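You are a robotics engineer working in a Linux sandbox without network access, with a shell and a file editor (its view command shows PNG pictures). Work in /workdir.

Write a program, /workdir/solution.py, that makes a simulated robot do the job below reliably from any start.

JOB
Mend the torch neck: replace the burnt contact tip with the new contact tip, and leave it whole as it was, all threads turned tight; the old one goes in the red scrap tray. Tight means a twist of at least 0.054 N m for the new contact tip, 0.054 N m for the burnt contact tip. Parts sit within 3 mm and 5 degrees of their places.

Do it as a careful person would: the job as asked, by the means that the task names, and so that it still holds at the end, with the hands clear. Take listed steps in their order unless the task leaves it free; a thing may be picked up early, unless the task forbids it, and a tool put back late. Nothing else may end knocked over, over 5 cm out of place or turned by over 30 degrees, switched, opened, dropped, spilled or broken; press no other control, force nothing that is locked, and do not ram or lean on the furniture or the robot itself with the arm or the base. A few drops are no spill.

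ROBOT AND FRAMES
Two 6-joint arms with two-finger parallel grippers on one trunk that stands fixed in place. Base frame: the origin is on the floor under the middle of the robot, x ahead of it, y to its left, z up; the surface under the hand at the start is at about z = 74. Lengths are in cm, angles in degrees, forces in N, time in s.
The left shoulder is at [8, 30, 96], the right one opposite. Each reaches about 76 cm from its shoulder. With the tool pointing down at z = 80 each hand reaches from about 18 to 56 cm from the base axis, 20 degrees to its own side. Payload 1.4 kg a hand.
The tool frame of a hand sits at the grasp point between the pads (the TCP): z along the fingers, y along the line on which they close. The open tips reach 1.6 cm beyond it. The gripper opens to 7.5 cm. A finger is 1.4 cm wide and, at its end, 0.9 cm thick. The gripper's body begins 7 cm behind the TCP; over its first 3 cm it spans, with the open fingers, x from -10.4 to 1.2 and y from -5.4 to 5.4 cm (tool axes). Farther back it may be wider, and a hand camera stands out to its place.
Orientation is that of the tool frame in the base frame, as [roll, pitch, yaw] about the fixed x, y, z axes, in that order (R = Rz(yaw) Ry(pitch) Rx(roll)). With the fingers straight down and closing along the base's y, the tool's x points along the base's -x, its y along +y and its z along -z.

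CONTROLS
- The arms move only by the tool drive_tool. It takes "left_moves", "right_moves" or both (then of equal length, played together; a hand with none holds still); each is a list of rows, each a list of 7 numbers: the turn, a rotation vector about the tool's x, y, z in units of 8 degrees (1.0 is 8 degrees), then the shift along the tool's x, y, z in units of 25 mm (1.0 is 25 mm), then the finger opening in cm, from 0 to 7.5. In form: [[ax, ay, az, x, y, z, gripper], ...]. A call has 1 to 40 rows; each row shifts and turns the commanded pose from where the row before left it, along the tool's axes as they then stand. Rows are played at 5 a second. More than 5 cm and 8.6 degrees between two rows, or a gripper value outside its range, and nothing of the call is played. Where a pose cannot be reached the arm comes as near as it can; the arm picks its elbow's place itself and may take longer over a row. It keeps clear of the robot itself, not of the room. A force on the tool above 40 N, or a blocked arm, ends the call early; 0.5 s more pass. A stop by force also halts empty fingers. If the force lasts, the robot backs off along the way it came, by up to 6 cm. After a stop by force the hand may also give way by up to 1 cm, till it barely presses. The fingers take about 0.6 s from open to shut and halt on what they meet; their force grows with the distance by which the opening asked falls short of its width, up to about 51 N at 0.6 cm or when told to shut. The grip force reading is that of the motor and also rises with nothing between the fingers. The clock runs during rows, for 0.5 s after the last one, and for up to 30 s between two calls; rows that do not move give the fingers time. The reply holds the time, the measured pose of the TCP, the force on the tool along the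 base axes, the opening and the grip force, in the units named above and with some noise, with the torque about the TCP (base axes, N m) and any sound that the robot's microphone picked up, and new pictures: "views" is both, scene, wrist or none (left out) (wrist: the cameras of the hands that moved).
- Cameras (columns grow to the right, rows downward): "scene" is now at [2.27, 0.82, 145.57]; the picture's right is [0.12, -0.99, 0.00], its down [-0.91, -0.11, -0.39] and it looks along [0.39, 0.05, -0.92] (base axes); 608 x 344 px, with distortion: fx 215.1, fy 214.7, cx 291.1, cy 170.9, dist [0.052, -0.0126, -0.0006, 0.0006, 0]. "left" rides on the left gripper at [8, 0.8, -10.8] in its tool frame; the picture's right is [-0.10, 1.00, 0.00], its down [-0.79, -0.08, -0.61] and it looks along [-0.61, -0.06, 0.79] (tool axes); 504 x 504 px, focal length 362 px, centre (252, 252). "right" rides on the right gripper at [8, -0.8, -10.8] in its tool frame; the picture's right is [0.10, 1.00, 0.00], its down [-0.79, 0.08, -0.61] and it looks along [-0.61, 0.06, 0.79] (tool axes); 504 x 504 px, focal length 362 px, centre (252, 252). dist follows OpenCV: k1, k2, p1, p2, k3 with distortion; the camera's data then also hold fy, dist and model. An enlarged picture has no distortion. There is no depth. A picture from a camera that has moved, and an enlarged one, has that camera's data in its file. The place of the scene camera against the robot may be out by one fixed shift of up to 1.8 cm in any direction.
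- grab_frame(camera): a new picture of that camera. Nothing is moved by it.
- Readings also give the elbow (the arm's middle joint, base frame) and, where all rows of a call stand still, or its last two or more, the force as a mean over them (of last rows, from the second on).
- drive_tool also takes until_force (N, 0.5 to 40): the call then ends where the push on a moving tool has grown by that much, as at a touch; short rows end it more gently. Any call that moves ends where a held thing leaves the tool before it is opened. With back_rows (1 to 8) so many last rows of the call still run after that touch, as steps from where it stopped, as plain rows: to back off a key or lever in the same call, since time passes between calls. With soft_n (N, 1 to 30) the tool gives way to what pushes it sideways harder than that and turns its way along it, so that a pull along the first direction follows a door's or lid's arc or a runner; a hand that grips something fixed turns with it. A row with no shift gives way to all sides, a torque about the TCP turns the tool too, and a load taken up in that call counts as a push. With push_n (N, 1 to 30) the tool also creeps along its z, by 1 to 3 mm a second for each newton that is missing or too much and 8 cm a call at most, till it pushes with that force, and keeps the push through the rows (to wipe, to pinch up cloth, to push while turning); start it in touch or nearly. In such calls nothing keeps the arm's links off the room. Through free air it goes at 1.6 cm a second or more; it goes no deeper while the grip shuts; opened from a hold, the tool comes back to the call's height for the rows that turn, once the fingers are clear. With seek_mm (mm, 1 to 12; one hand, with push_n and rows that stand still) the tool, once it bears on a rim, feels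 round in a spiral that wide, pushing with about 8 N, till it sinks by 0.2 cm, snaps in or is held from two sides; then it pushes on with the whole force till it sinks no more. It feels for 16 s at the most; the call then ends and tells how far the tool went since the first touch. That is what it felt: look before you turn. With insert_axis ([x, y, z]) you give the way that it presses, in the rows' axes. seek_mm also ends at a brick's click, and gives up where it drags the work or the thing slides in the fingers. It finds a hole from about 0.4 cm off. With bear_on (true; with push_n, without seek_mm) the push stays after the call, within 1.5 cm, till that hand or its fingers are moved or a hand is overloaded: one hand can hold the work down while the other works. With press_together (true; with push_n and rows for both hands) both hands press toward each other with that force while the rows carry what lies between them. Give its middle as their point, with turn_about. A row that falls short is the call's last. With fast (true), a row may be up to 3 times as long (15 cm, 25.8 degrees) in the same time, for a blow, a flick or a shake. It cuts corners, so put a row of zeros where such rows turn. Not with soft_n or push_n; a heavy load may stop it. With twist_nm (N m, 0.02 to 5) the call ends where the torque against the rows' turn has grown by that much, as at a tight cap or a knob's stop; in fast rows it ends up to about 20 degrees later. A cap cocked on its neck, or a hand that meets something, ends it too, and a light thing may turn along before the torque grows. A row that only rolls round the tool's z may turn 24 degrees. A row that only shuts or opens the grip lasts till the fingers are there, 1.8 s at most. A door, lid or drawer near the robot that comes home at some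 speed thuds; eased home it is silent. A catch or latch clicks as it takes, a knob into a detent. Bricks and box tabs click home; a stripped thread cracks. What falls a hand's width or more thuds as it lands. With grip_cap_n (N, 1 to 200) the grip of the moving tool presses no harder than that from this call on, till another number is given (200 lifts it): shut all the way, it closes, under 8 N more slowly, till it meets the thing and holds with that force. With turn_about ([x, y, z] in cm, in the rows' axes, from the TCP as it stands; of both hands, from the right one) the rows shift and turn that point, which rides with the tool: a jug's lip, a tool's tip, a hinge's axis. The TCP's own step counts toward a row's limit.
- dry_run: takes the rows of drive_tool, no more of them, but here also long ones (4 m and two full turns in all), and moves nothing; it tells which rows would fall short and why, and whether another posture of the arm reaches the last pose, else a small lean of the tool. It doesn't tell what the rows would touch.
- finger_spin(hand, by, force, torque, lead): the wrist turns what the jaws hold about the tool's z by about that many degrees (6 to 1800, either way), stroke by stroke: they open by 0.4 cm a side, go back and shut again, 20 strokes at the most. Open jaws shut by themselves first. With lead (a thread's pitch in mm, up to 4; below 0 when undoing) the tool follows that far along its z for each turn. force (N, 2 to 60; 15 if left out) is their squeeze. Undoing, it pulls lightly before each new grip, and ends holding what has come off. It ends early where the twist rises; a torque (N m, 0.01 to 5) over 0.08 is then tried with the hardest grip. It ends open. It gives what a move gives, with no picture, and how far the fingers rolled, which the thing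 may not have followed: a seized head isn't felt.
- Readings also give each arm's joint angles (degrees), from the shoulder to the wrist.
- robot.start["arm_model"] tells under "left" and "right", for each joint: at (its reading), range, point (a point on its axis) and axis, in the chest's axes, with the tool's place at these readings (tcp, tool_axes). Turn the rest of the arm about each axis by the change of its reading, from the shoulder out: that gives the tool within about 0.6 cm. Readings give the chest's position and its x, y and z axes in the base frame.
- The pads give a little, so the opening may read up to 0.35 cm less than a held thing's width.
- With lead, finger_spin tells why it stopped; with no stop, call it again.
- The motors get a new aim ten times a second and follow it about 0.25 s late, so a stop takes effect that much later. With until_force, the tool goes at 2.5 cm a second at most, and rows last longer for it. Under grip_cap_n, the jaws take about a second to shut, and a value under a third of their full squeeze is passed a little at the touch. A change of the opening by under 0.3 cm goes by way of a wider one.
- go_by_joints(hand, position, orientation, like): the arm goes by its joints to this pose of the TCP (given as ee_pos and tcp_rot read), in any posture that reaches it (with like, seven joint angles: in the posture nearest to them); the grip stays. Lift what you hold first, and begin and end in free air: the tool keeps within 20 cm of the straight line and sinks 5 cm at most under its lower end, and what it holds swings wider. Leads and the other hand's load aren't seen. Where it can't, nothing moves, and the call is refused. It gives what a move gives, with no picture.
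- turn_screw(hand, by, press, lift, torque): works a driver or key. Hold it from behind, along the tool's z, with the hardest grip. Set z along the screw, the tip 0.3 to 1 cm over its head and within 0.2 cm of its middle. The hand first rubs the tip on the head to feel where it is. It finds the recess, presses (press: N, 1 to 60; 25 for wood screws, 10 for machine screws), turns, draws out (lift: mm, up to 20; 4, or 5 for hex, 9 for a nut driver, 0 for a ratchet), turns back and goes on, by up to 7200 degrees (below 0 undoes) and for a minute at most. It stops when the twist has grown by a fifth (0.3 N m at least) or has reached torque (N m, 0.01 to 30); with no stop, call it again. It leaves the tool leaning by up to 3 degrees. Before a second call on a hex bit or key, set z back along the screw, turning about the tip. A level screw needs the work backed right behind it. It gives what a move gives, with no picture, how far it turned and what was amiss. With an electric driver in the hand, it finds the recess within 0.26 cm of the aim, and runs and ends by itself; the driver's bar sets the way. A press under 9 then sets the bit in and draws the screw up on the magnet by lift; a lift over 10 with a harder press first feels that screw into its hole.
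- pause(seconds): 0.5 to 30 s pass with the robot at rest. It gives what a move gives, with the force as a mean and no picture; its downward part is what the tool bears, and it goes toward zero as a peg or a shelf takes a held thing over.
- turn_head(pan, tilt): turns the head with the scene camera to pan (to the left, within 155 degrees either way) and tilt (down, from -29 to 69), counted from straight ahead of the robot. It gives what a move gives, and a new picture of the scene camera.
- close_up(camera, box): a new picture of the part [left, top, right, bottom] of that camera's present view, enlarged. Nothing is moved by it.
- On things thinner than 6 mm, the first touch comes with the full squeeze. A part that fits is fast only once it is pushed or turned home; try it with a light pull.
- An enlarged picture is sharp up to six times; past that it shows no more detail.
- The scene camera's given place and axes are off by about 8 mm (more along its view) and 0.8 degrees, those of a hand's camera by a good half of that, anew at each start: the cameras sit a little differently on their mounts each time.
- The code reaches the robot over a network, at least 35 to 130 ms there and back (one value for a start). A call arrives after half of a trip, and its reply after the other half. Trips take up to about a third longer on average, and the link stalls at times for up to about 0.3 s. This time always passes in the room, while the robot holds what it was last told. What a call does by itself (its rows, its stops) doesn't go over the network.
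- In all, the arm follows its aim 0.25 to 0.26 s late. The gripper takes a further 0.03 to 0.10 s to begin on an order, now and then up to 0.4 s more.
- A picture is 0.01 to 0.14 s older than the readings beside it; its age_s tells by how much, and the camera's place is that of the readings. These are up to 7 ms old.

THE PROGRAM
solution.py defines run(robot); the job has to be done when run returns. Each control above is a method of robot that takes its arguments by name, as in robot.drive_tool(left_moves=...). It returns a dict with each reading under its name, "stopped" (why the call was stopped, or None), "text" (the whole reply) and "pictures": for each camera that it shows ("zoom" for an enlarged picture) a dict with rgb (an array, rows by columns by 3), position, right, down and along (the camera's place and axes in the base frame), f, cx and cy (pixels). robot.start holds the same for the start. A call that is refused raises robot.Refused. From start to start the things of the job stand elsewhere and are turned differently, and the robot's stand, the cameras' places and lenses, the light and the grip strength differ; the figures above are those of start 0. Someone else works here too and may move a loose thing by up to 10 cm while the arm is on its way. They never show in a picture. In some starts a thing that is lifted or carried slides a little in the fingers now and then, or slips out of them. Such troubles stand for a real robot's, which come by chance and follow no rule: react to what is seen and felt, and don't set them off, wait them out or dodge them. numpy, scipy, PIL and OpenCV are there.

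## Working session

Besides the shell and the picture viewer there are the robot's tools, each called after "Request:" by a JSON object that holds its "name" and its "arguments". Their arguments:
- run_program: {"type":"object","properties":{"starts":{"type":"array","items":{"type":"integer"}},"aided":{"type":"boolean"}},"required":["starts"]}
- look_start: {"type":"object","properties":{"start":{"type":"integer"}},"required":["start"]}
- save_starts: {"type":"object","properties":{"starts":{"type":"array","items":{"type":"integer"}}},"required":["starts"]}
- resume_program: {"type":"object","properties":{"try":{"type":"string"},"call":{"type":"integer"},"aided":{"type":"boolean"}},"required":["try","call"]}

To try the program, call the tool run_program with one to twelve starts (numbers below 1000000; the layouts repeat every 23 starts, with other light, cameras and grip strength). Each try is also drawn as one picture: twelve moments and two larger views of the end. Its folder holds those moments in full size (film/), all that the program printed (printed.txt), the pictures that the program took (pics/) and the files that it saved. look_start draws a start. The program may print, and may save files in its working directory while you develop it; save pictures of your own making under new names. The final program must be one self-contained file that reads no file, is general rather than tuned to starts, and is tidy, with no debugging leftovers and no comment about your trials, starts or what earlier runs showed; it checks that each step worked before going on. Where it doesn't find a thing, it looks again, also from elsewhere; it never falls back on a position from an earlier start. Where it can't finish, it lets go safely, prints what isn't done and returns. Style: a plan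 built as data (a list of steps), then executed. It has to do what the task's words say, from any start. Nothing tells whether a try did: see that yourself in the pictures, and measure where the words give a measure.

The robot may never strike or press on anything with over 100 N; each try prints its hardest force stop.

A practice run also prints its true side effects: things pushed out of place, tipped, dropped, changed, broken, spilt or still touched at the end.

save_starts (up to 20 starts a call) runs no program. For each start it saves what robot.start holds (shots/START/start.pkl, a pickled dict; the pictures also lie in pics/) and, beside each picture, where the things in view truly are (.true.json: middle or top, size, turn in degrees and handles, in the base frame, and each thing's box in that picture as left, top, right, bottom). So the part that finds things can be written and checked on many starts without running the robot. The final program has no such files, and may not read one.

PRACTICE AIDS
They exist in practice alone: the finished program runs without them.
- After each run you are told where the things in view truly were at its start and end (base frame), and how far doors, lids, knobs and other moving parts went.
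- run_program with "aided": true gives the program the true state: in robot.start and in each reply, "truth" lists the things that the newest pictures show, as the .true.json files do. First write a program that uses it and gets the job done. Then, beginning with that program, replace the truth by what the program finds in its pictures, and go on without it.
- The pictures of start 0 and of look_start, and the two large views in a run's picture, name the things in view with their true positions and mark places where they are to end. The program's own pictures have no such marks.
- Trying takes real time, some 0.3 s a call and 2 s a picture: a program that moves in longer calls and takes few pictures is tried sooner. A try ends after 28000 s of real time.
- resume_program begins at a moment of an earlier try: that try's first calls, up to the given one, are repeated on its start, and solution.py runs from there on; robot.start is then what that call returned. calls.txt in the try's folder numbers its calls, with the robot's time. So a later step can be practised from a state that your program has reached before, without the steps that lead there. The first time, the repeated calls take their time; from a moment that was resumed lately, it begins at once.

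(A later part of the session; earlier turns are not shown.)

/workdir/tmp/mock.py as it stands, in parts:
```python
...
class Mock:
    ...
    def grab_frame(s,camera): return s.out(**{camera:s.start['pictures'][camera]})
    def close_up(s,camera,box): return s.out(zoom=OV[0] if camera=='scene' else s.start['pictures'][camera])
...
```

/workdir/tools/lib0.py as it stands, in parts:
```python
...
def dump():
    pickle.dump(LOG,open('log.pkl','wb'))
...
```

Request:
{"name": "run_program", "arguments": {"starts": [300,301,302,303,304,305,306,307,308,309,310,311]}}

```text
start 300: the program ran to its end; ended at 851 s after 414 calls; force stops 0; side effects: none; picture: runs/047_start300/film.png
truly, at the start (base frame, cm): new contact tip middle [47.4, -21.2, 76.1], turned -42.0 degrees; gas nozzle middle [44.9, -3.0, 87.9], turned -90.0 degrees; red scrap tray top [34.4, 16.0, 74.4], turned 90.0 degrees; red scrap tray middle [34.4, 16.0, 75.4], turned -90.0 degrees; yellow plug middle [37.0, 50.5, 74.7], turned 0.0 degrees; blue plug middle [44.8, 50.1, 74.7], turned 0.0 degrees; green plug middle [29.2, 49.7, 74.7], turned 0.0 degrees; red plug middle [40.9, 52.7, 74.7], turned 0.0 degrees; black plug middle [33.1, 52.1, 74.7], turned 0.0 degrees; leaflet middle [63.6, -4.1, 87.3], turned -89.0 degrees
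truly, at the end (base frame, cm): new contact tip middle [44.9, -3.0, 88.9], turned 66.0 degrees; gas nozzle middle [44.9, -3.0, 87.9], turned -89.0 degrees; burnt contact tip middle [34.9, 17.1, 76.5], turned -13.0 degrees; red scrap tray top [34.4, 16.0, 74.4], turned 90.0 degrees; green plug middle [29.2, 49.7, 74.7], turned 0.0 degrees; black plug middle [33.1, 52.1, 74.7], turned 0.0 degrees; yellow plug middle [37.0, 50.5, 74.7], turned 0.0 degrees; red plug middle [40.9, 52.7, 74.7], turned 0.0 degrees; blue plug middle [44.8, 50.1, 74.7], turned 0.0 degrees; red scrap tray middle [34.4, 16.0, 75.4], turned -90.0 degrees
Done: the new tip is tight, the nozzle is on, and the burnt tip is in the scrap tray.

start 301: the program ran to its end; ended at 801 s after 405 calls; force stops 0; side effects: none; picture: runs/047_start301/film.png
truly, at the start (base frame, cm): new contact tip middle [42.5, 1.4, 76.1], turned 45.0 degrees; gas nozzle middle [44.9, 7.0, 87.9], turned -90.0 degrees; red scrap tray top [34.4, 26.0, 74.4], turned 90.0 degrees; red scrap tray middle [34.4, 26.0, 75.4], turned -90.0 degrees; leaflet middle [71.8, 17.6, 87.3], turned -71.0 degrees
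truly, at the end (base frame, cm): new contact tip middle [44.9, 7.0, 88.9], turned 38.0 degrees; gas nozzle middle [44.9, 7.0, 87.9], turned -93.0 degrees; burnt contact tip middle [34.1, 25.9, 76.5], turned -128.0 degrees; red scrap tray top [34.4, 26.0, 74.4], turned 90.0 degrees; red scrap tray middle [34.4, 26.0, 75.4], turned -90.0 degrees; green plug middle [29.2, 59.7, 74.7], turned 0.0 degrees; yellow plug middle [37.0, 60.5, 74.7], turned 0.0 degrees; black plug middle [33.1, 62.1, 74.7], turned 0.0 degrees; blue plug middle [44.8, 60.1, 74.7], turned 0.0 degrees
Done: the new tip is tight, the nozzle is on, and the burnt tip is in the scrap tray.

start 302: the program ran to its end; ended at 827 s after 422 calls; force stops 0; side effects: none; picture: runs/047_start302/film.png
truly, at the start (base frame, cm): new contact tip middle [62.4, 7.8, 76.1], turned -151.0 degrees; gas nozzle middle [44.9, 7.0, 87.9], turned -90.0 degrees; red scrap tray top [36.6, 4.9, 74.4], turned 49.0 degrees; red scrap tray middle [36.6, 4.9, 75.4], turned -131.0 degrees; blue plug middle [44.8, 60.1, 74.7], turned 0.0 degrees
truly, at the end (base frame, cm): new contact tip middle [44.9, 7.0, 88.9], turned -85.0 degrees; gas nozzle middle [44.9, 7.0, 87.9], turned -90.0 degrees; burnt contact tip middle [37.0, 4.7, 76.5], turned -68.0 degrees; red scrap tray top [36.6, 4.9, 74.4], turned 49.0 degrees; yellow plug middle [37.0, 60.5, 74.7], turned 0.0 degrees; black plug middle [33.1, 62.1, 74.7], turned 0.0 degrees; blue plug middle [44.8, 60.1, 74.7], turned 0.0 degrees; red scrap tray middle [36.6, 4.9, 75.4], turned -131.0 degrees
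Trouble: the scrap tray has moved
Done: the new tip is tight, the nozzle is on, and the burnt tip is in the scrap tray.

start 303: the program ran to its end; ended at 845 s after 417 calls; force stops 0; side effects: none; picture: runs/047_start303/film.png
truly, at the start (base frame, cm): new contact tip middle [51.0, 7.6, 76.1], turned 132.0 degrees; gas nozzle middle [48.0, 1.3, 87.9], turned -45.0 degrees; red scrap tray top [48.2, -10.9, 74.4], turned 83.0 degrees; leaflet middle [62.7, 32.5, 87.3], turned -35.0 degrees; red scrap tray middle [48.2, -10.9, 75.4], turned -97.0 degrees
truly, at the end (base frame, cm): new contact tip middle [48.0, 1.3, 88.9], turned -113.0 degrees; gas nozzle middle [48.0, 1.4, 87.9], turned -47.0 degrees; burnt contact tip middle [49.1, -12.0, 76.5], turned -3.0 degrees; red scrap tray top [48.2, -10.9, 74.4], turned 83.0 degrees; leaflet middle [62.7, 32.5, 87.3], turned -35.0 degrees; red scrap tray middle [48.2, -10.9, 75.4], turned -97.0 degrees
Done: the new tip is tight, the nozzle is on, and the burnt tip is in the scrap tray.

start 304: the program ran to its end; ended at 865 s after 428 calls; force stops 0; side effects: none; picture: runs/047_start304/film.png
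truly, at the start (base frame, cm): new contact tip middle [29.3, -9.8, 76.1], turned 148.0 degrees; gas nozzle middle [44.9, -3.0, 87.9], turned -90.0 degrees; red scrap tray top [34.4, 16.0, 74.4], turned 90.0 degrees; red scrap tray middle [34.4, 16.0, 75.4], turned -90.0 degrees; yellow plug middle [37.0, 50.5, 74.7], turned 0.0 degrees; blue plug middle [44.8, 50.1, 74.7], turned 0.0 degrees; green plug middle [29.2, 49.7, 74.7], turned 0.0 degrees; red plug middle [40.9, 52.7, 74.7], turned 0.0 degrees; black plug middle [33.1, 52.1, 74.7], turned 0.0 degrees; leaflet middle [74.5, -5.0, 87.3], turned -79.0 degrees
truly, at the end (base frame, cm): new contact tip middle [44.9, -3.0, 88.9], turned -169.0 degrees; gas nozzle middle [44.9, -3.0, 87.9], turned -164.0 degrees; burnt contact tip middle [35.3, 17.3, 76.5], turned -38.0 degrees; red scrap tray top [34.4, 16.0, 74.4], turned 90.0 degrees; green plug middle [29.2, 49.7, 74.7], turned 0.0 degrees; black plug middle [33.1, 52.1, 74.7], turned 0.0 degrees; yellow plug middle [37.0, 50.5, 74.7], turned 0.0 degrees; red plug middle [40.9, 52.7, 74.7], turned 0.0 degrees; blue plug middle [44.8, 50.1, 74.7], turned 0.0 degrees; red scrap tray middle [34.4, 16.0, 75.4], turned -90.0 degrees
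Done: the new tip is tight, the nozzle is on, and the burnt tip is in the scrap tray.

start 305: the program ran to its end; ended at 798 s after 395 calls; force stops 0; side effects: none; picture: runs/047_start305/film.png
truly, at the start (base frame, cm): new contact tip middle [49.4, -21.4, 76.1], turned 2.0 degrees; gas nozzle middle [44.9, -13.0, 87.9], turned -90.0 degrees; red scrap tray top [34.4, 6.0, 74.4], turned 90.0 degrees; yellow plug middle [37.0, 40.5, 74.7], turned 0.0 degrees; blue plug middle [44.8, 40.1, 74.7], turned 0.0 degrees; red plug middle [40.9, 42.7, 74.7], turned 0.0 degrees; black plug middle [33.1, 42.1, 74.7], turned 0.0 degrees; green plug middle [29.2, 39.7, 74.7], turned 0.0 degrees; red scrap tray middle [34.4, 6.0, 75.4], turned -90.0 degrees; leaflet middle [74.3, -3.8, 87.3], turned -74.0 degrees
truly, at the end (base frame, cm): new contact tip middle [44.9, -13.0, 88.9], turned 78.0 degrees; gas nozzle middle [44.8, -13.0, 87.9], turned -81.0 degrees; red scrap tray top [34.4, 6.0, 74.4], turned 90.0 degrees; green plug middle [29.2, 39.7, 74.7], turned 0.0 degrees; black plug middle [33.1, 42.1, 74.7], turned 0.0 degrees; yellow plug middle [37.0, 40.5, 74.7], turned 0.0 degrees; red plug middle [40.9, 42.7, 74.7], turned 0.0 degrees; blue plug middle [44.8, 40.1, 74.7], turned 0.0 degrees; red scrap tray middle [34.4, 6.0, 75.4], turned -90.0 degrees
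Done: the new tip is tight, the nozzle is on, and the burnt tip is in the scrap tray.

start 306: the program ran to its end; ended at 831 s after 404 calls; force stops 0; side effects: none; picture: runs/047_start306/film.png
truly, at the start (base frame, cm): new contact tip middle [50.1, -2.1, 76.1], turned -72.0 degrees; gas nozzle middle [39.9, -3.0, 87.9], turned -90.0 degrees; red scrap tray top [29.4, 16.0, 74.4], turned 90.0 degrees; red scrap tray middle [29.4, 16.0, 75.4], turned -90.0 degrees; blue plug middle [39.8, 50.1, 74.7], turned 0.0 degrees; yellow plug middle [32.0, 50.5, 74.7], turned 0.0 degrees; red plug middle [35.9, 52.7, 74.7], turned 0.0 degrees; leaflet middle [63.2, -3.0, 87.3], turned -89.0 degrees
truly, at the end (base frame, cm): new contact tip middle [39.9, -3.0, 88.9], turned -15.0 degrees; gas nozzle middle [39.9, -3.0, 87.9], turned -84.0 degrees; burnt contact tip middle [29.9, 16.5, 76.5], turned -10.0 degrees; red scrap tray top [29.4, 16.0, 74.4], turned 90.0 degrees; yellow plug middle [32.0, 50.5, 74.7], turned 0.0 degrees; green plug middle [24.2, 49.7, 74.7], turned 0.0 degrees; black plug middle [28.1, 52.1, 74.7], turned 0.0 degrees; red plug middle [35.9, 52.7, 74.7], turned 0.0 degrees; blue plug middle [39.8, 50.1, 74.7], turned 0.0 degrees; red scrap tray middle [29.4, 16.0, 75.4], turned -90.0 degrees
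Done: the new tip is tight, the nozzle is on, and the burnt tip is in the scrap tray.

start 307: the program ran to its end; ended at 890 s after 461 calls; force stops 0; side effects: none; picture: runs/047_start307/film.png
truly, at the start (base frame, cm): new contact tip middle [38.5, -1.2, 76.1], turned 35.0 degrees; gas nozzle middle [39.9, 2.0, 87.9], turned -90.0 degrees; red scrap tray top [29.4, 21.0, 74.4], turned 90.0 degrees; red scrap tray middle [29.4, 21.0, 75.4], turned -90.0 degrees; blue plug middle [39.8, 55.1, 74.7], turned 0.0 degrees; leaflet middle [67.0, 3.0, 87.3], turned -71.0 degrees
truly, at the end (base frame, cm): new contact tip middle [39.9, 2.0, 88.9], turned 71.0 degrees; gas nozzle middle [39.9, 2.0, 87.9], turned -153.0 degrees; burnt contact tip middle [29.6, 20.9, 76.5], turned -14.0 degrees; red scrap tray top [29.4, 21.0, 74.4], turned 90.0 degrees; yellow plug middle [32.0, 55.5, 74.7], turned 0.0 degrees; green plug middle [24.2, 54.7, 74.7], turned 0.0 degrees; black plug middle [28.1, 57.1, 74.7], turned 0.0 degrees; blue plug middle [39.8, 55.1, 74.7], turned 0.0 degrees; red plug middle [35.9, 57.7, 74.7], turned 0.0 degrees; red scrap tray middle [29.4, 21.0, 75.4], turned -90.0 degrees
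Done: the new tip is tight, the nozzle is on, and the burnt tip is in the scrap tray.

start 308: the program ran to its end; ended at 843 s after 436 calls; force stops 0; side effects: none; picture: runs/047_start308/film.png
truly, at the start (base frame, cm): new contact tip middle [43.5, -4.9, 76.1], turned 59.0 degrees; gas nozzle middle [44.9, -3.0, 87.9], turned -90.0 degrees; red scrap tray top [34.4, 16.0, 74.4], turned 90.0 degrees; red scrap tray middle [34.4, 16.0, 75.4], turned -90.0 degrees; yellow plug middle [37.0, 50.5, 74.7], turned 0.0 degrees; blue plug middle [44.8, 50.1, 74.7], turned 0.0 degrees; green plug middle [29.2, 49.7, 74.7], turned 0.0 degrees; red plug middle [40.9, 52.7, 74.7], turned 0.0 degrees; black plug middle [33.1, 52.1, 74.7], turned 0.0 degrees; leaflet middle [73.2, -12.7, 87.3], turned -96.0 degrees
truly, at the end (base frame, cm): new contact tip middle [44.9, -3.0, 88.9], turned 91.0 degrees; gas nozzle middle [44.9, -3.0, 87.9], turned -81.0 degrees; burnt contact tip middle [35.0, 17.4, 76.5], turned -18.0 degrees; red scrap tray top [34.4, 16.0, 74.4], turned 90.0 degrees; green plug middle [29.2, 49.7, 74.7], turned 0.0 degrees; black plug middle [33.1, 52.1, 74.7], turned 0.0 degrees; yellow plug middle [37.0, 50.5, 74.7], turned 0.0 degrees; red plug middle [40.9, 52.7, 74.7], turned 0.0 degrees; blue plug middle [44.8, 50.1, 74.7], turned 0.0 degrees; red scrap tray middle [34.4, 16.0, 75.4], turned -90.0 degrees
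Done: the new tip is tight, the nozzle is on, and the burnt tip is in the scrap tray.

start 309: the program ran to its end; ended at 868 s after 445 calls; force stops 1, the hardest at 41 N; side effects: none; picture: runs/047_start309/film.png
truly, at the start (base frame, cm): new contact tip middle [40.4, -13.8, 76.1], turned -81.0 degrees; gas nozzle middle [43.8, -12.7, 87.9], turned -135.0 degrees; red scrap tray top [49.8, 8.2, 74.4], turned 45.0 degrees; leaflet middle [61.4, -24.8, 87.3], turned -119.0 degrees; red scrap tray middle [49.8, 8.2, 75.4], turned -135.0 degrees; green plug middle [69.9, 35.6, 74.7], turned -45.0 degrees; black plug middle [74.4, 34.6, 74.7], turned -45.0 degrees; yellow plug middle [76.0, 30.7, 74.7], turned -45.0 degrees; red plug middle [80.3, 29.5, 74.7], turned -45.0 degrees; blue plug middle [81.2, 24.9, 74.7], turned -45.0 degrees
truly, at the end (base frame, cm): new contact tip middle [43.8, -12.7, 88.9], turned -38.0 degrees; gas nozzle middle [43.8, -12.7, 87.9], turned -125.0 degrees; burnt contact tip middle [49.3, 7.8, 75.0], turned -48.0 degrees; red scrap tray top [49.8, 8.2, 74.4], turned 45.0 degrees; leaflet middle [61.4, -24.8, 87.3], turned -119.0 degrees; red scrap tray middle [49.8, 8.2, 75.4], turned -135.0 degrees
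Trouble: the right arm stopped: stopped in row 19 (right hand): the force on the tool passed its limit at 41 N (the readings are from after the stop); the commanded pose is now the measured one
Done: the new tip is tight, the nozzle is on, and the burnt tip is in the scrap tray.

start 310: the program ran to its end; ended at 777 s after 397 calls; force stops 0; side effects: none; picture: runs/047_start310/film.png
truly, at the start (base frame, cm): new contact tip middle [29.6, -0.5, 76.1], turned -91.0 degrees; gas nozzle middle [34.9, 7.0, 87.9], turned -90.0 degrees; red scrap tray top [24.4, 26.0, 74.4], turned 90.0 degrees; red scrap tray middle [24.4, 26.0, 75.4], turned -90.0 degrees; leaflet middle [65.6, 14.1, 87.3], turned -92.0 degrees; green plug middle [19.2, 59.7, 74.7], turned 0.0 degrees; black plug middle [23.1, 62.1, 74.7], turned 0.0 degrees
truly, at the end (base frame, cm): new contact tip middle [34.9, 7.0, 88.9], turned -15.0 degrees; gas nozzle middle [34.9, 7.0, 87.9], turned -83.0 degrees; burnt contact tip middle [23.7, 26.8, 75.0], turned -17.0 degrees; red scrap tray top [24.4, 26.0, 74.4], turned 90.0 degrees; red scrap tray middle [24.4, 26.0, 75.4], turned -90.0 degrees; blue plug middle [34.8, 60.1, 74.7], turned 0.0 degrees; yellow plug middle [27.0, 60.5, 74.7], turned 0.0 degrees; green plug middle [19.2, 59.7, 74.7], turned 0.0 degrees; red plug middle [30.9, 62.7, 74.7], turned 0.0 degrees; black plug middle [23.1, 62.1, 74.7], turned 0.0 degrees
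Done: the new tip is tight, the nozzle is on, and the burnt tip is in the scrap tray.

start 311: the program ran to its end; ended at 802 s after 403 calls; force stops 0; side effects: none; picture: runs/047_start311/film.png
truly, at the start (base frame, cm): new contact tip middle [27.2, 3.1, 76.1], turned -80.0 degrees; gas nozzle middle [39.9, -3.0, 87.9], turned -90.0 degrees; red scrap tray top [30.1, -12.9, 74.4], turned -14.0 degrees; red scrap tray middle [30.1, -12.9, 75.4], turned 166.0 degrees; blue plug middle [39.8, 50.1, 74.7], turned 0.0 degrees; yellow plug middle [32.0, 50.5, 74.7], turned 0.0 degrees; red plug middle [35.9, 52.7, 74.7], turned 0.0 degrees; leaflet middle [65.5, -4.0, 87.3], turned -69.0 degrees
truly, at the end (base frame, cm): new contact tip middle [39.9, -3.0, 88.9], turned -64.0 degrees; gas nozzle middle [39.9, -3.0, 87.9], turned -97.0 degrees; burnt contact tip middle [30.5, -12.8, 76.5], turned -36.0 degrees; red scrap tray top [30.1, -12.9, 74.4], turned -14.0 degrees; yellow plug middle [32.0, 50.5, 74.7], turned 0.0 degrees; green plug middle [24.2, 49.7, 74.7], turned 0.0 degrees; black plug middle [28.1, 52.1, 74.7], turned 0.0 degrees; blue plug middle [39.8, 50.1, 74.7], turned 0.0 degrees; red plug middle [35.9, 52.7, 74.7], turned 0.0 degrees; red scrap tray middle [30.1, -12.9, 75.4], turned 166.0 degrees
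Done: the new tip is tight, the nozzle is on, and the burnt tip is in the scrap tray.
```

```bash
cd /workdir; ls runs/047_start309 runs/047_start309/film; ls runs/047_start309/pics | wc -l; grep -n -i "stop" runs/047_start309/calls.txt | cut -c1-300; head -3 runs/047_start309/calls.txt | cut -c1-300
```

```text
runs/047_start309:
calls.txt
film
film.png
pics
printed.txt
solution.py

runs/047_start309/film:
00_0s.png
01_41s.png
02_68s.png
03_116s.png
04_147s.png
05_209s.png
06_266s.png
07_382s.png
08_474s.png
09_662s.png
10_774s.png
11_868s.png
186
1 1.2 s turn_head
2 2.1 s go_by_joints
3 5.5 s drive_tool
```

View /workdir/runs/047_start309/film.png

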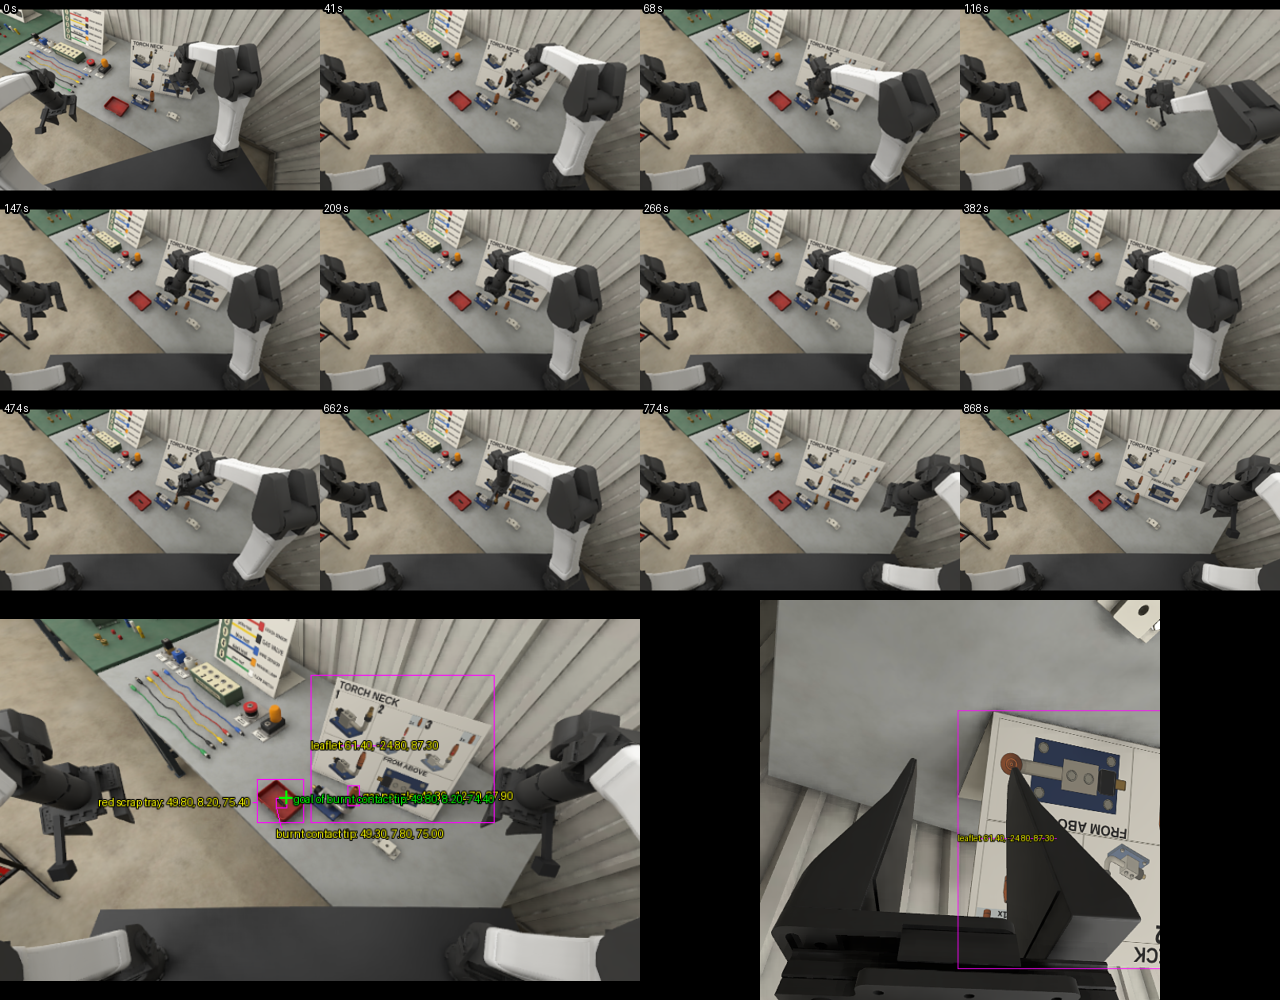

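```bash
cd /workdir; grep -n -B14 -A12 "pause" runs/047_start309/calls.txt | cut -d: -f2- | cut -d- -f2- | tr '\n' ';'; echo; ls runs/047_start309/pics | head -80 | tr '\n' ' '
```

```text
59 72.9 s drive_tool;60 74.4 s drive_tool;61 75.8 s drive_tool;62 77.1 s drive_tool;63 78.5 s drive_tool;64 80.1 s drive_tool;65 83.3 s drive_tool;66 83.4 s close_up;67 83.8 s grab_frame;68 84.0 s close_up;69 93.3 s drive_tool;70 93.4 s close_up;71 94.6 s go_by_joints;72 99.0 s drive_tool;73 100.5 s pause;74 101.3 s go_by_joints;75 105.9 s drive_tool;76 106.0 s close_up;77 116.0 s drive_tool;78 116.1 s close_up;79 116.4 s grab_frame;80 116.6 s close_up;81 117.7 s go_by_joints;82 120.1 s drive_tool;83 122.3 s drive_tool;84 123.1 s go_by_joints;85 124.7 s drive_tool;
000_left.json 000_left.png 000_right.json 000_right.png 000_scene.json 000_scene.png 001_scene.json 001_scene.png 007_zoom.json 007_zoom.png 009_zoom.json 009_zoom.png 010_zoom.json 010_zoom.png 013_zoom.json 013_zoom.png 014_zoom.json 014_zoom.png 015_right.json 015_right.png 016_zoom.json 016_zoom.png 018_zoom.json 018_zoom.png 019_zoom.json 019_zoom.png 020_right.json 020_right.png 021_zoom.json 021_zoom.png 024_zoom.json 024_zoom.png 025_zoom.json 025_zoom.png 026_right.json 026_right.png 027_zoom.json 027_zoom.png 030_zoom.json 030_zoom.png 031_zoom.json 031_zoom.png 032_right.json 032_right.png 033_zoom.json 033_zoom.png 035_right.json 035_right.png 036_zoom.json 036_zoom.png 039_right.json 039_right.png 040_zoom.json 040_zoom.png 042_right.json 042_right.png 043_zoom.json 043_zoom.png 046_right.json 046_right.png 047_zoom.json 047_zoom.png 049_right.json 049_right.png 050_zoom.json 050_zoom.png 054_right.json 054_right.png 055_zoom.json 055_zoom.png 059_zoom.json 059_zoom.png 061_zoom.json 061_zoom.png 066_zoom.json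 066_zoom.png 077_zoom.json 077_zoom.png 078_right.json 078_right.png 
```

View /workdir/runs/047_start309/film/03_116s.png

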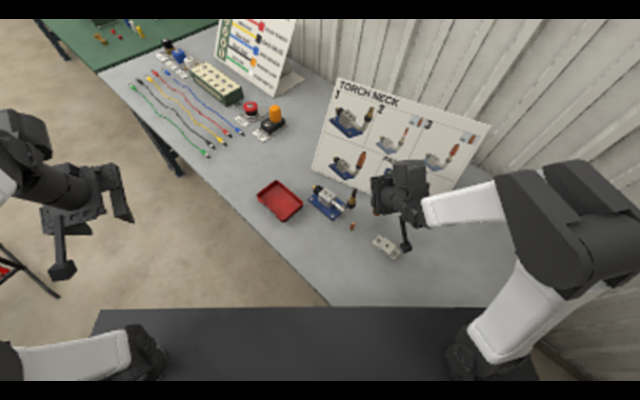

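```bash
cd /workdir; ls runs/047_start309/pics | sed -n 70,100p | tr '\n' ' '; cat > solution.py <<'EOF'
import pickle, numpy as np
from PIL import Image
def run(robot):
    s=robot.start
    print(s["text"])
    pickle.dump({k:v for k,v in s.items()},open("probe.pkl","wb"))
    r=robot.close_up(camera="scene",box=[260,90,460,260]);Image.fromarray(r["pictures"]["zoom"]["rgb"]).save("probe_scene.png")
    r=robot.grab_frame(camera="right");Image.fromarray(r["pictures"]["right"]["rgb"]).save("probe_right.png")
    print([ (t["name"],t.get("centre"),t.get("tilt")) for t in r.get("truth",[])])
EOF
```

```text
055_zoom.png 059_zoom.json 059_zoom.png 061_zoom.json 061_zoom.png 066_zoom.json 066_zoom.png 077_zoom.json 077_zoom.png 078_right.json 078_right.png 079_zoom.json 079_zoom.png 082_zoom.json 082_zoom.png 090_zoom.json 090_zoom.png 093_zoom.json 093_zoom.png 094_right.json 094_right.png 095_zoom.json 095_zoom.png 108_zoom.json 108_zoom.png 238_right.json 238_right.png 240_right.json 240_right.png 243_right.json 243_right.png 
```

Request:
{"name": "resume_program", "arguments": {"try": "047_start309", "call": 71, "aided": true}}

```text
start 309: the program ran to its end; ended at 94 s after 2 calls; force stops 0; side effects: tn nozzle is still touched; picture: runs/048_start309/film.png
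truly, at the start (base frame, cm): new contact tip middle [40.4, -13.8, 76.1], turned -81.0 degrees; gas nozzle middle [43.8, -12.7, 87.9], turned -135.0 degrees; red scrap tray top [49.8, 8.2, 74.4], turned 45.0 degrees; leaflet middle [61.4, -24.8, 87.3], turned -119.0 degrees; red scrap tray middle [49.8, 8.2, 75.4], turned -135.0 degrees; green plug middle [69.9, 35.6, 74.7], turned -45.0 degrees; black plug middle [74.4, 34.6, 74.7], turned -45.0 degrees; yellow plug middle [76.0, 30.7, 74.7], turned -45.0 degrees; red plug middle [80.3, 29.5, 74.7], turned -45.0 degrees; blue plug middle [81.2, 24.9, 74.7], turned -45.0 degrees
truly, at the end (base frame, cm): new contact tip middle [40.4, -13.8, 76.1], turned -81.0 degrees; gas nozzle middle [44.2, -13.0, 89.8], turned -114.0 degrees; red scrap tray top [49.8, 8.2, 74.4], turned 45.0 degrees; leaflet middle [61.4, -24.8, 87.3], turned -119.0 degrees; red scrap tray middle [49.8, 8.2, 75.4], turned -135.0 degrees
t: 94.1
left_ee_pos: [29.99, 40.01, 98.15]
left_tcp_rot: [-179.7, 20.3, -157.8]
left_force: [-0.3, -0.4, 0.1]
left_moment: [-0.02, 0.0, 0.01]
left_opening: 7.51
left_grasp_force: 0.0
left_joint angles: [-22.9, -12.0, 0.0, 114.8, 56.8, 89.4, -0.7]
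left_elbow: [2.84, 28.33, 121.99]
right_ee_pos: [44.17, -13.08, 92.25]
right_tcp_rot: [161.8, 31.0, -167.7]
right_force: [-4.9, 0.3, 7.3]
right_moment: [-0.49, -0.34, 0.05]
right_opening: 2.38
right_grasp_force: 51.9
right_joint angles: [17.3, 14.4, 0.0, 106.2, 27.1, 74.5, 4.5]
right_elbow: [14.39, -27.61, 121.53]
chest position: [-0.02, -0.01, 96.0]
chest axes: [[1.0, 0.0, 0.0003], [0.0, 1.0, -0.0001], [-0.0003, 0.0001, 1.0]]
head pan, tilt: [0.0, 58.0]
[('new contact tip', [40.4, -13.8, 76.1], 0), ('gas nozzle', [44.2, -13.0, 89.8], 12), ('red scrap tray', None, None), ('leaflet', [61.4, -24.8, 87.3], 0), ('red scrap tray', [49.8, 8.2, 75.4], 0)]
```

Request:
{"name": "resume_program", "arguments": {"try": "047_start309", "call": 72, "aided": true}}

```text
start 309: the program ran to its end; ended at 99 s after 2 calls; force stops 1, the hardest at 43 N; side effects: tn nozzle is still touched; picture: runs/049_start309/film.png
truly, at the start (base frame, cm): new contact tip middle [40.4, -13.8, 76.1], turned -81.0 degrees; gas nozzle middle [43.8, -12.7, 87.9], turned -135.0 degrees; red scrap tray top [49.8, 8.2, 74.4], turned 45.0 degrees; leaflet middle [61.4, -24.8, 87.3], turned -119.0 degrees; red scrap tray middle [49.8, 8.2, 75.4], turned -135.0 degrees; green plug middle [69.9, 35.6, 74.7], turned -45.0 degrees; black plug middle [74.4, 34.6, 74.7], turned -45.0 degrees; yellow plug middle [76.0, 30.7, 74.7], turned -45.0 degrees; red plug middle [80.3, 29.5, 74.7], turned -45.0 degrees; blue plug middle [81.2, 24.9, 74.7], turned -45.0 degrees
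truly, at the end (base frame, cm): new contact tip middle [40.4, -13.8, 76.1], turned -81.0 degrees; gas nozzle middle [44.1, -12.8, 89.4], turned -105.0 degrees; red scrap tray top [49.8, 8.2, 74.4], turned 45.0 degrees; leaflet middle [61.4, -24.8, 87.3], turned -119.0 degrees; red scrap tray middle [49.8, 8.2, 75.4], turned -135.0 degrees
t: 98.4
left_ee_pos: [30.0, 39.99, 98.16]
left_tcp_rot: [-179.6, 20.3, -157.9]
left_force: [-0.1, -0.2, 0.1]
left_moment: [-0.02, 0.0, 0.01]
left_opening: 7.51
left_grasp_force: 0.0
left_joint angles: [-22.9, -12.0, 0.0, 114.8, 56.8, 89.4, -0.7]
left_elbow: [2.84, 28.33, 121.99]
right_ee_pos: [44.64, -12.15, 90.52]
right_tcp_rot: [160.0, 48.1, -166.7]
right_force: [-6.3, -0.7, 6.5]
right_moment: [-0.45, -0.29, -0.01]
right_opening: 2.43
right_grasp_force: 51.9
right_joint angles: [18.2, 8.6, 0.0, 126.4, -4.1, 73.7, 3.4]
right_elbow: [11.79, -28.21, 122.03]
right joints allow a turn about the tool's z of: [110.0, -120.0]
chest position: [-0.02, -0.01, 96.0]
chest axes: [[1.0, 0.0, 0.0003], [0.0, 1.0, 0.0], [-0.0003, 0.0, 1.0]]
head pan, tilt: [0.0, 58.0]
stops so far: 1, the hardest at 43 N
stopped in row 19 (right hand): the force on the tool passed its limit at 43 N (the readings are from after the stop); the commanded pose is now the measured one
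[('new contact tip', [40.4, -13.8, 76.1], 0), ('gas nozzle', [44.1, -12.8, 89.4], 9), ('red scrap tray', None, None), ('leaflet', [61.4, -24.8, 87.3], 0), ('red scrap tray', [49.8, 8.2, 75.4], 0)]
```

```bash
cd /workdir; sed -n 50,70p runs/047_start309/calls.txt | tr '\n' ';'; cat > solution.py <<'EOF'
from PIL import Image
def run(robot):
    s=robot.start
    print(*[l for l in s["text"].split("\n") if not l.startswith(("left","chest","head","right_elbow"))],sep=" | ")
    r=robot.grab_frame(camera="right");Image.fromarray(r["pictures"]["right"]["rgb"]).save("probe_right.png")
    print([ (t["name"],t.get("centre"),t.get("tilt")) for t in r.get("truth",[]) if "nozzle" in t["name"]])
EOF
```

```text
50 62.5 s drive_tool;51 62.6 s close_up;52 65.7 s drive_tool;53 65.8 s close_up;54 67.0 s go_by_joints;55 68.3 s drive_tool;56 69.7 s drive_tool;57 69.8 s close_up;58 71.4 s drive_tool;59 72.9 s drive_tool;60 74.4 s drive_tool;61 75.8 s drive_tool;62 77.1 s drive_tool;63 78.5 s drive_tool;64 80.1 s drive_tool;65 83.3 s drive_tool;66 83.4 s close_up;67 83.8 s grab_frame;68 84.0 s close_up;69 93.3 s drive_tool;70 93.4 s close_up;
```

Request:
{"name": "resume_program", "arguments": {"try": "047_start309", "call": 60, "aided": true}}

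```text
start 309: the program ran to its end; ended at 74 s after 1 calls; force stops 0; side effects: tn nozzle is still touched; picture: runs/050_start309/film.png
truly, at the start (base frame, cm): new contact tip middle [40.4, -13.8, 76.1], turned -81.0 degrees; gas nozzle middle [43.8, -12.7, 87.9], turned -135.0 degrees; red scrap tray top [49.8, 8.2, 74.4], turned 45.0 degrees; leaflet middle [61.4, -24.8, 87.3], turned -119.0 degrees; red scrap tray middle [49.8, 8.2, 75.4], turned -135.0 degrees; green plug middle [69.9, 35.6, 74.7], turned -45.0 degrees; black plug middle [74.4, 34.6, 74.7], turned -45.0 degrees; yellow plug middle [76.0, 30.7, 74.7], turned -45.0 degrees; red plug middle [80.3, 29.5, 74.7], turned -45.0 degrees; blue plug middle [81.2, 24.9, 74.7], turned -45.0 degrees
truly, at the end (base frame, cm): new contact tip middle [40.4, -13.8, 76.1], turned -81.0 degrees; gas nozzle middle [43.8, -12.6, 87.9], turned -135.0 degrees; red scrap tray top [49.8, 8.2, 74.4], turned 45.0 degrees; leaflet middle [61.4, -24.8, 87.3], turned -119.0 degrees; red scrap tray middle [49.8, 8.2, 75.4], turned -135.0 degrees
t: 74.0 | right_ee_pos: [43.52, -11.89, 88.66] | right_tcp_rot: [178.7, 25.5, -172.0] | right_force: [0.8, 0.8, -8.0] | right_moment: [0.01, -0.12, 0.04] | right_opening: 2.4 | right_grasp_force: 51.9 | right_joint angles: [26.7, 21.3, 0.0, 101.7, 32.2, 96.7, 17.0] | right joints allow a turn about the tool's z of: [100.0, -140.0]
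[('gas nozzle', [43.8, -12.6, 87.9], 0)]
```

Request:
{"name": "resume_program", "arguments": {"try": "047_start309", "call": 63, "aided": true}}

```text
start 309: the program ran to its end; ended at 78 s after 1 calls; force stops 0; side effects: tn nozzle is still touched; picture: runs/051_start309/film.png
truly, at the start (base frame, cm): new contact tip middle [40.4, -13.8, 76.1], turned -81.0 degrees; gas nozzle middle [43.8, -12.7, 87.9], turned -135.0 degrees; red scrap tray top [49.8, 8.2, 74.4], turned 45.0 degrees; leaflet middle [61.4, -24.8, 87.3], turned -119.0 degrees; red scrap tray middle [49.8, 8.2, 75.4], turned -135.0 degrees; green plug middle [69.9, 35.6, 74.7], turned -45.0 degrees; black plug middle [74.4, 34.6, 74.7], turned -45.0 degrees; yellow plug middle [76.0, 30.7, 74.7], turned -45.0 degrees; red plug middle [80.3, 29.5, 74.7], turned -45.0 degrees; blue plug middle [81.2, 24.9, 74.7], turned -45.0 degrees
truly, at the end (base frame, cm): new contact tip middle [40.4, -13.8, 76.1], turned -81.0 degrees; gas nozzle middle [43.8, -12.6, 88.2], turned -135.0 degrees; red scrap tray top [49.8, 8.2, 74.4], turned 45.0 degrees; leaflet middle [61.4, -24.8, 87.3], turned -119.0 degrees; red scrap tray middle [49.8, 8.2, 75.4], turned -135.0 degrees
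t: 78.1 | right_ee_pos: [43.57, -11.86, 91.07] | right_tcp_rot: [178.5, 26.1, -172.1] | right_force: [-0.4, 0.6, 0.3] | right_moment: [-0.02, -0.09, -0.01] | right_opening: 2.4 | right_grasp_force: 51.8 | right_joint angles: [26.7, 19.4, 0.0, 98.8, 36.5, 96.7, 17.0] | right joints allow a turn about the tool's z of: [100.0, -140.0]
[('gas nozzle', [43.8, -12.6, 88.2], 1)]
```

Request:
{"name": "resume_program", "arguments": {"try": "047_start309", "call": 65, "aided": true}}

```text
start 309: the program ran to its end; ended at 83 s after 1 calls; force stops 0; side effects: tn nozzle is still touched; picture: runs/052_start309/film.png
truly, at the start (base frame, cm): new contact tip middle [40.4, -13.8, 76.1], turned -81.0 degrees; gas nozzle middle [43.8, -12.7, 87.9], turned -135.0 degrees; red scrap tray top [49.8, 8.2, 74.4], turned 45.0 degrees; leaflet middle [61.4, -24.8, 87.3], turned -119.0 degrees; red scrap tray middle [49.8, 8.2, 75.4], turned -135.0 degrees; green plug middle [69.9, 35.6, 74.7], turned -45.0 degrees; black plug middle [74.4, 34.6, 74.7], turned -45.0 degrees; yellow plug middle [76.0, 30.7, 74.7], turned -45.0 degrees; red plug middle [80.3, 29.5, 74.7], turned -45.0 degrees; blue plug middle [81.2, 24.9, 74.7], turned -45.0 degrees
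truly, at the end (base frame, cm): new contact tip middle [40.4, -13.8, 76.1], turned -81.0 degrees; gas nozzle middle [43.4, -12.8, 93.8], turned -135.0 degrees; burnt contact tip middle [43.8, -12.7, 88.9], turned -135.0 degrees; red scrap tray top [49.8, 8.2, 74.4], turned 45.0 degrees; leaflet middle [61.4, -24.8, 87.3], turned -119.0 degrees; red scrap tray middle [49.8, 8.2, 75.4], turned -135.0 degrees
t: 82.8 | right_ee_pos: [43.15, -12.04, 96.56] | right_tcp_rot: [178.8, 24.8, -172.0] | right_force: [-0.7, -0.1, -1.0] | right_moment: [-0.01, -0.02, 0.05] | right_opening: 2.39 | right_grasp_force: 51.9 | right_joint angles: [26.7, 17.9, 0.0, 87.9, 50.2, 96.6, 17.0] | right joints allow a turn about the tool's z of: [100.0, -140.0] | heard: pop
[('gas nozzle', [43.4, -12.8, 93.8], 1)]
```

```bash
cd /workdir; ls; ls src bak tools; wc -l src/*.py; md5sum solution.py bak/*.py
```

```text
__pycache__
bak
log.txt
pics
runs
shots
solution.py
src
start0
tmp
tools
bak:
final_c10.py
final_c8.py
final_c9.py
src_c4
src_c5
src_c6
src_c7
src_c8
src_c9

src:
a_base.py
b_arm.py
c_fit.py
d_eye.py
dbg.py
e_hand.py
f_job.py
head.py
x_dry.py
z_dev.py
z_drop.py
z_far.py
z_lay.py

tools:
build.sh
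ends.py
ends2.py
final.sh
joints.py
kin.py
lib0.py
mont.py
off.py
pk.py
prof.py
sub.py
sum.sh
views.py
vis0.py
   116 src/a_base.py
   316 src/b_arm.py
   231 src/c_fit.py
   218 src/d_eye.py
    58 src/dbg.py
   432 src/e_hand.py
   727 src/f_job.py
     9 src/head.py
    22 src/x_dry.py
     6 src/z_dev.py
    35 src/z_drop.py
    21 src/z_far.py
    18 src/z_lay.py
  2209 total
e3e281bac597484c31833b8e2cccb718  solution.py
e79848c0258185e17e24f9b9c75859e8  bak/final_c10.py
65f17e739227c96b3d83b4498861ccb3  bak/final_c8.py
ff5b10288e93ac9262eb388b25f0ac58  bak/final_c9.py
```

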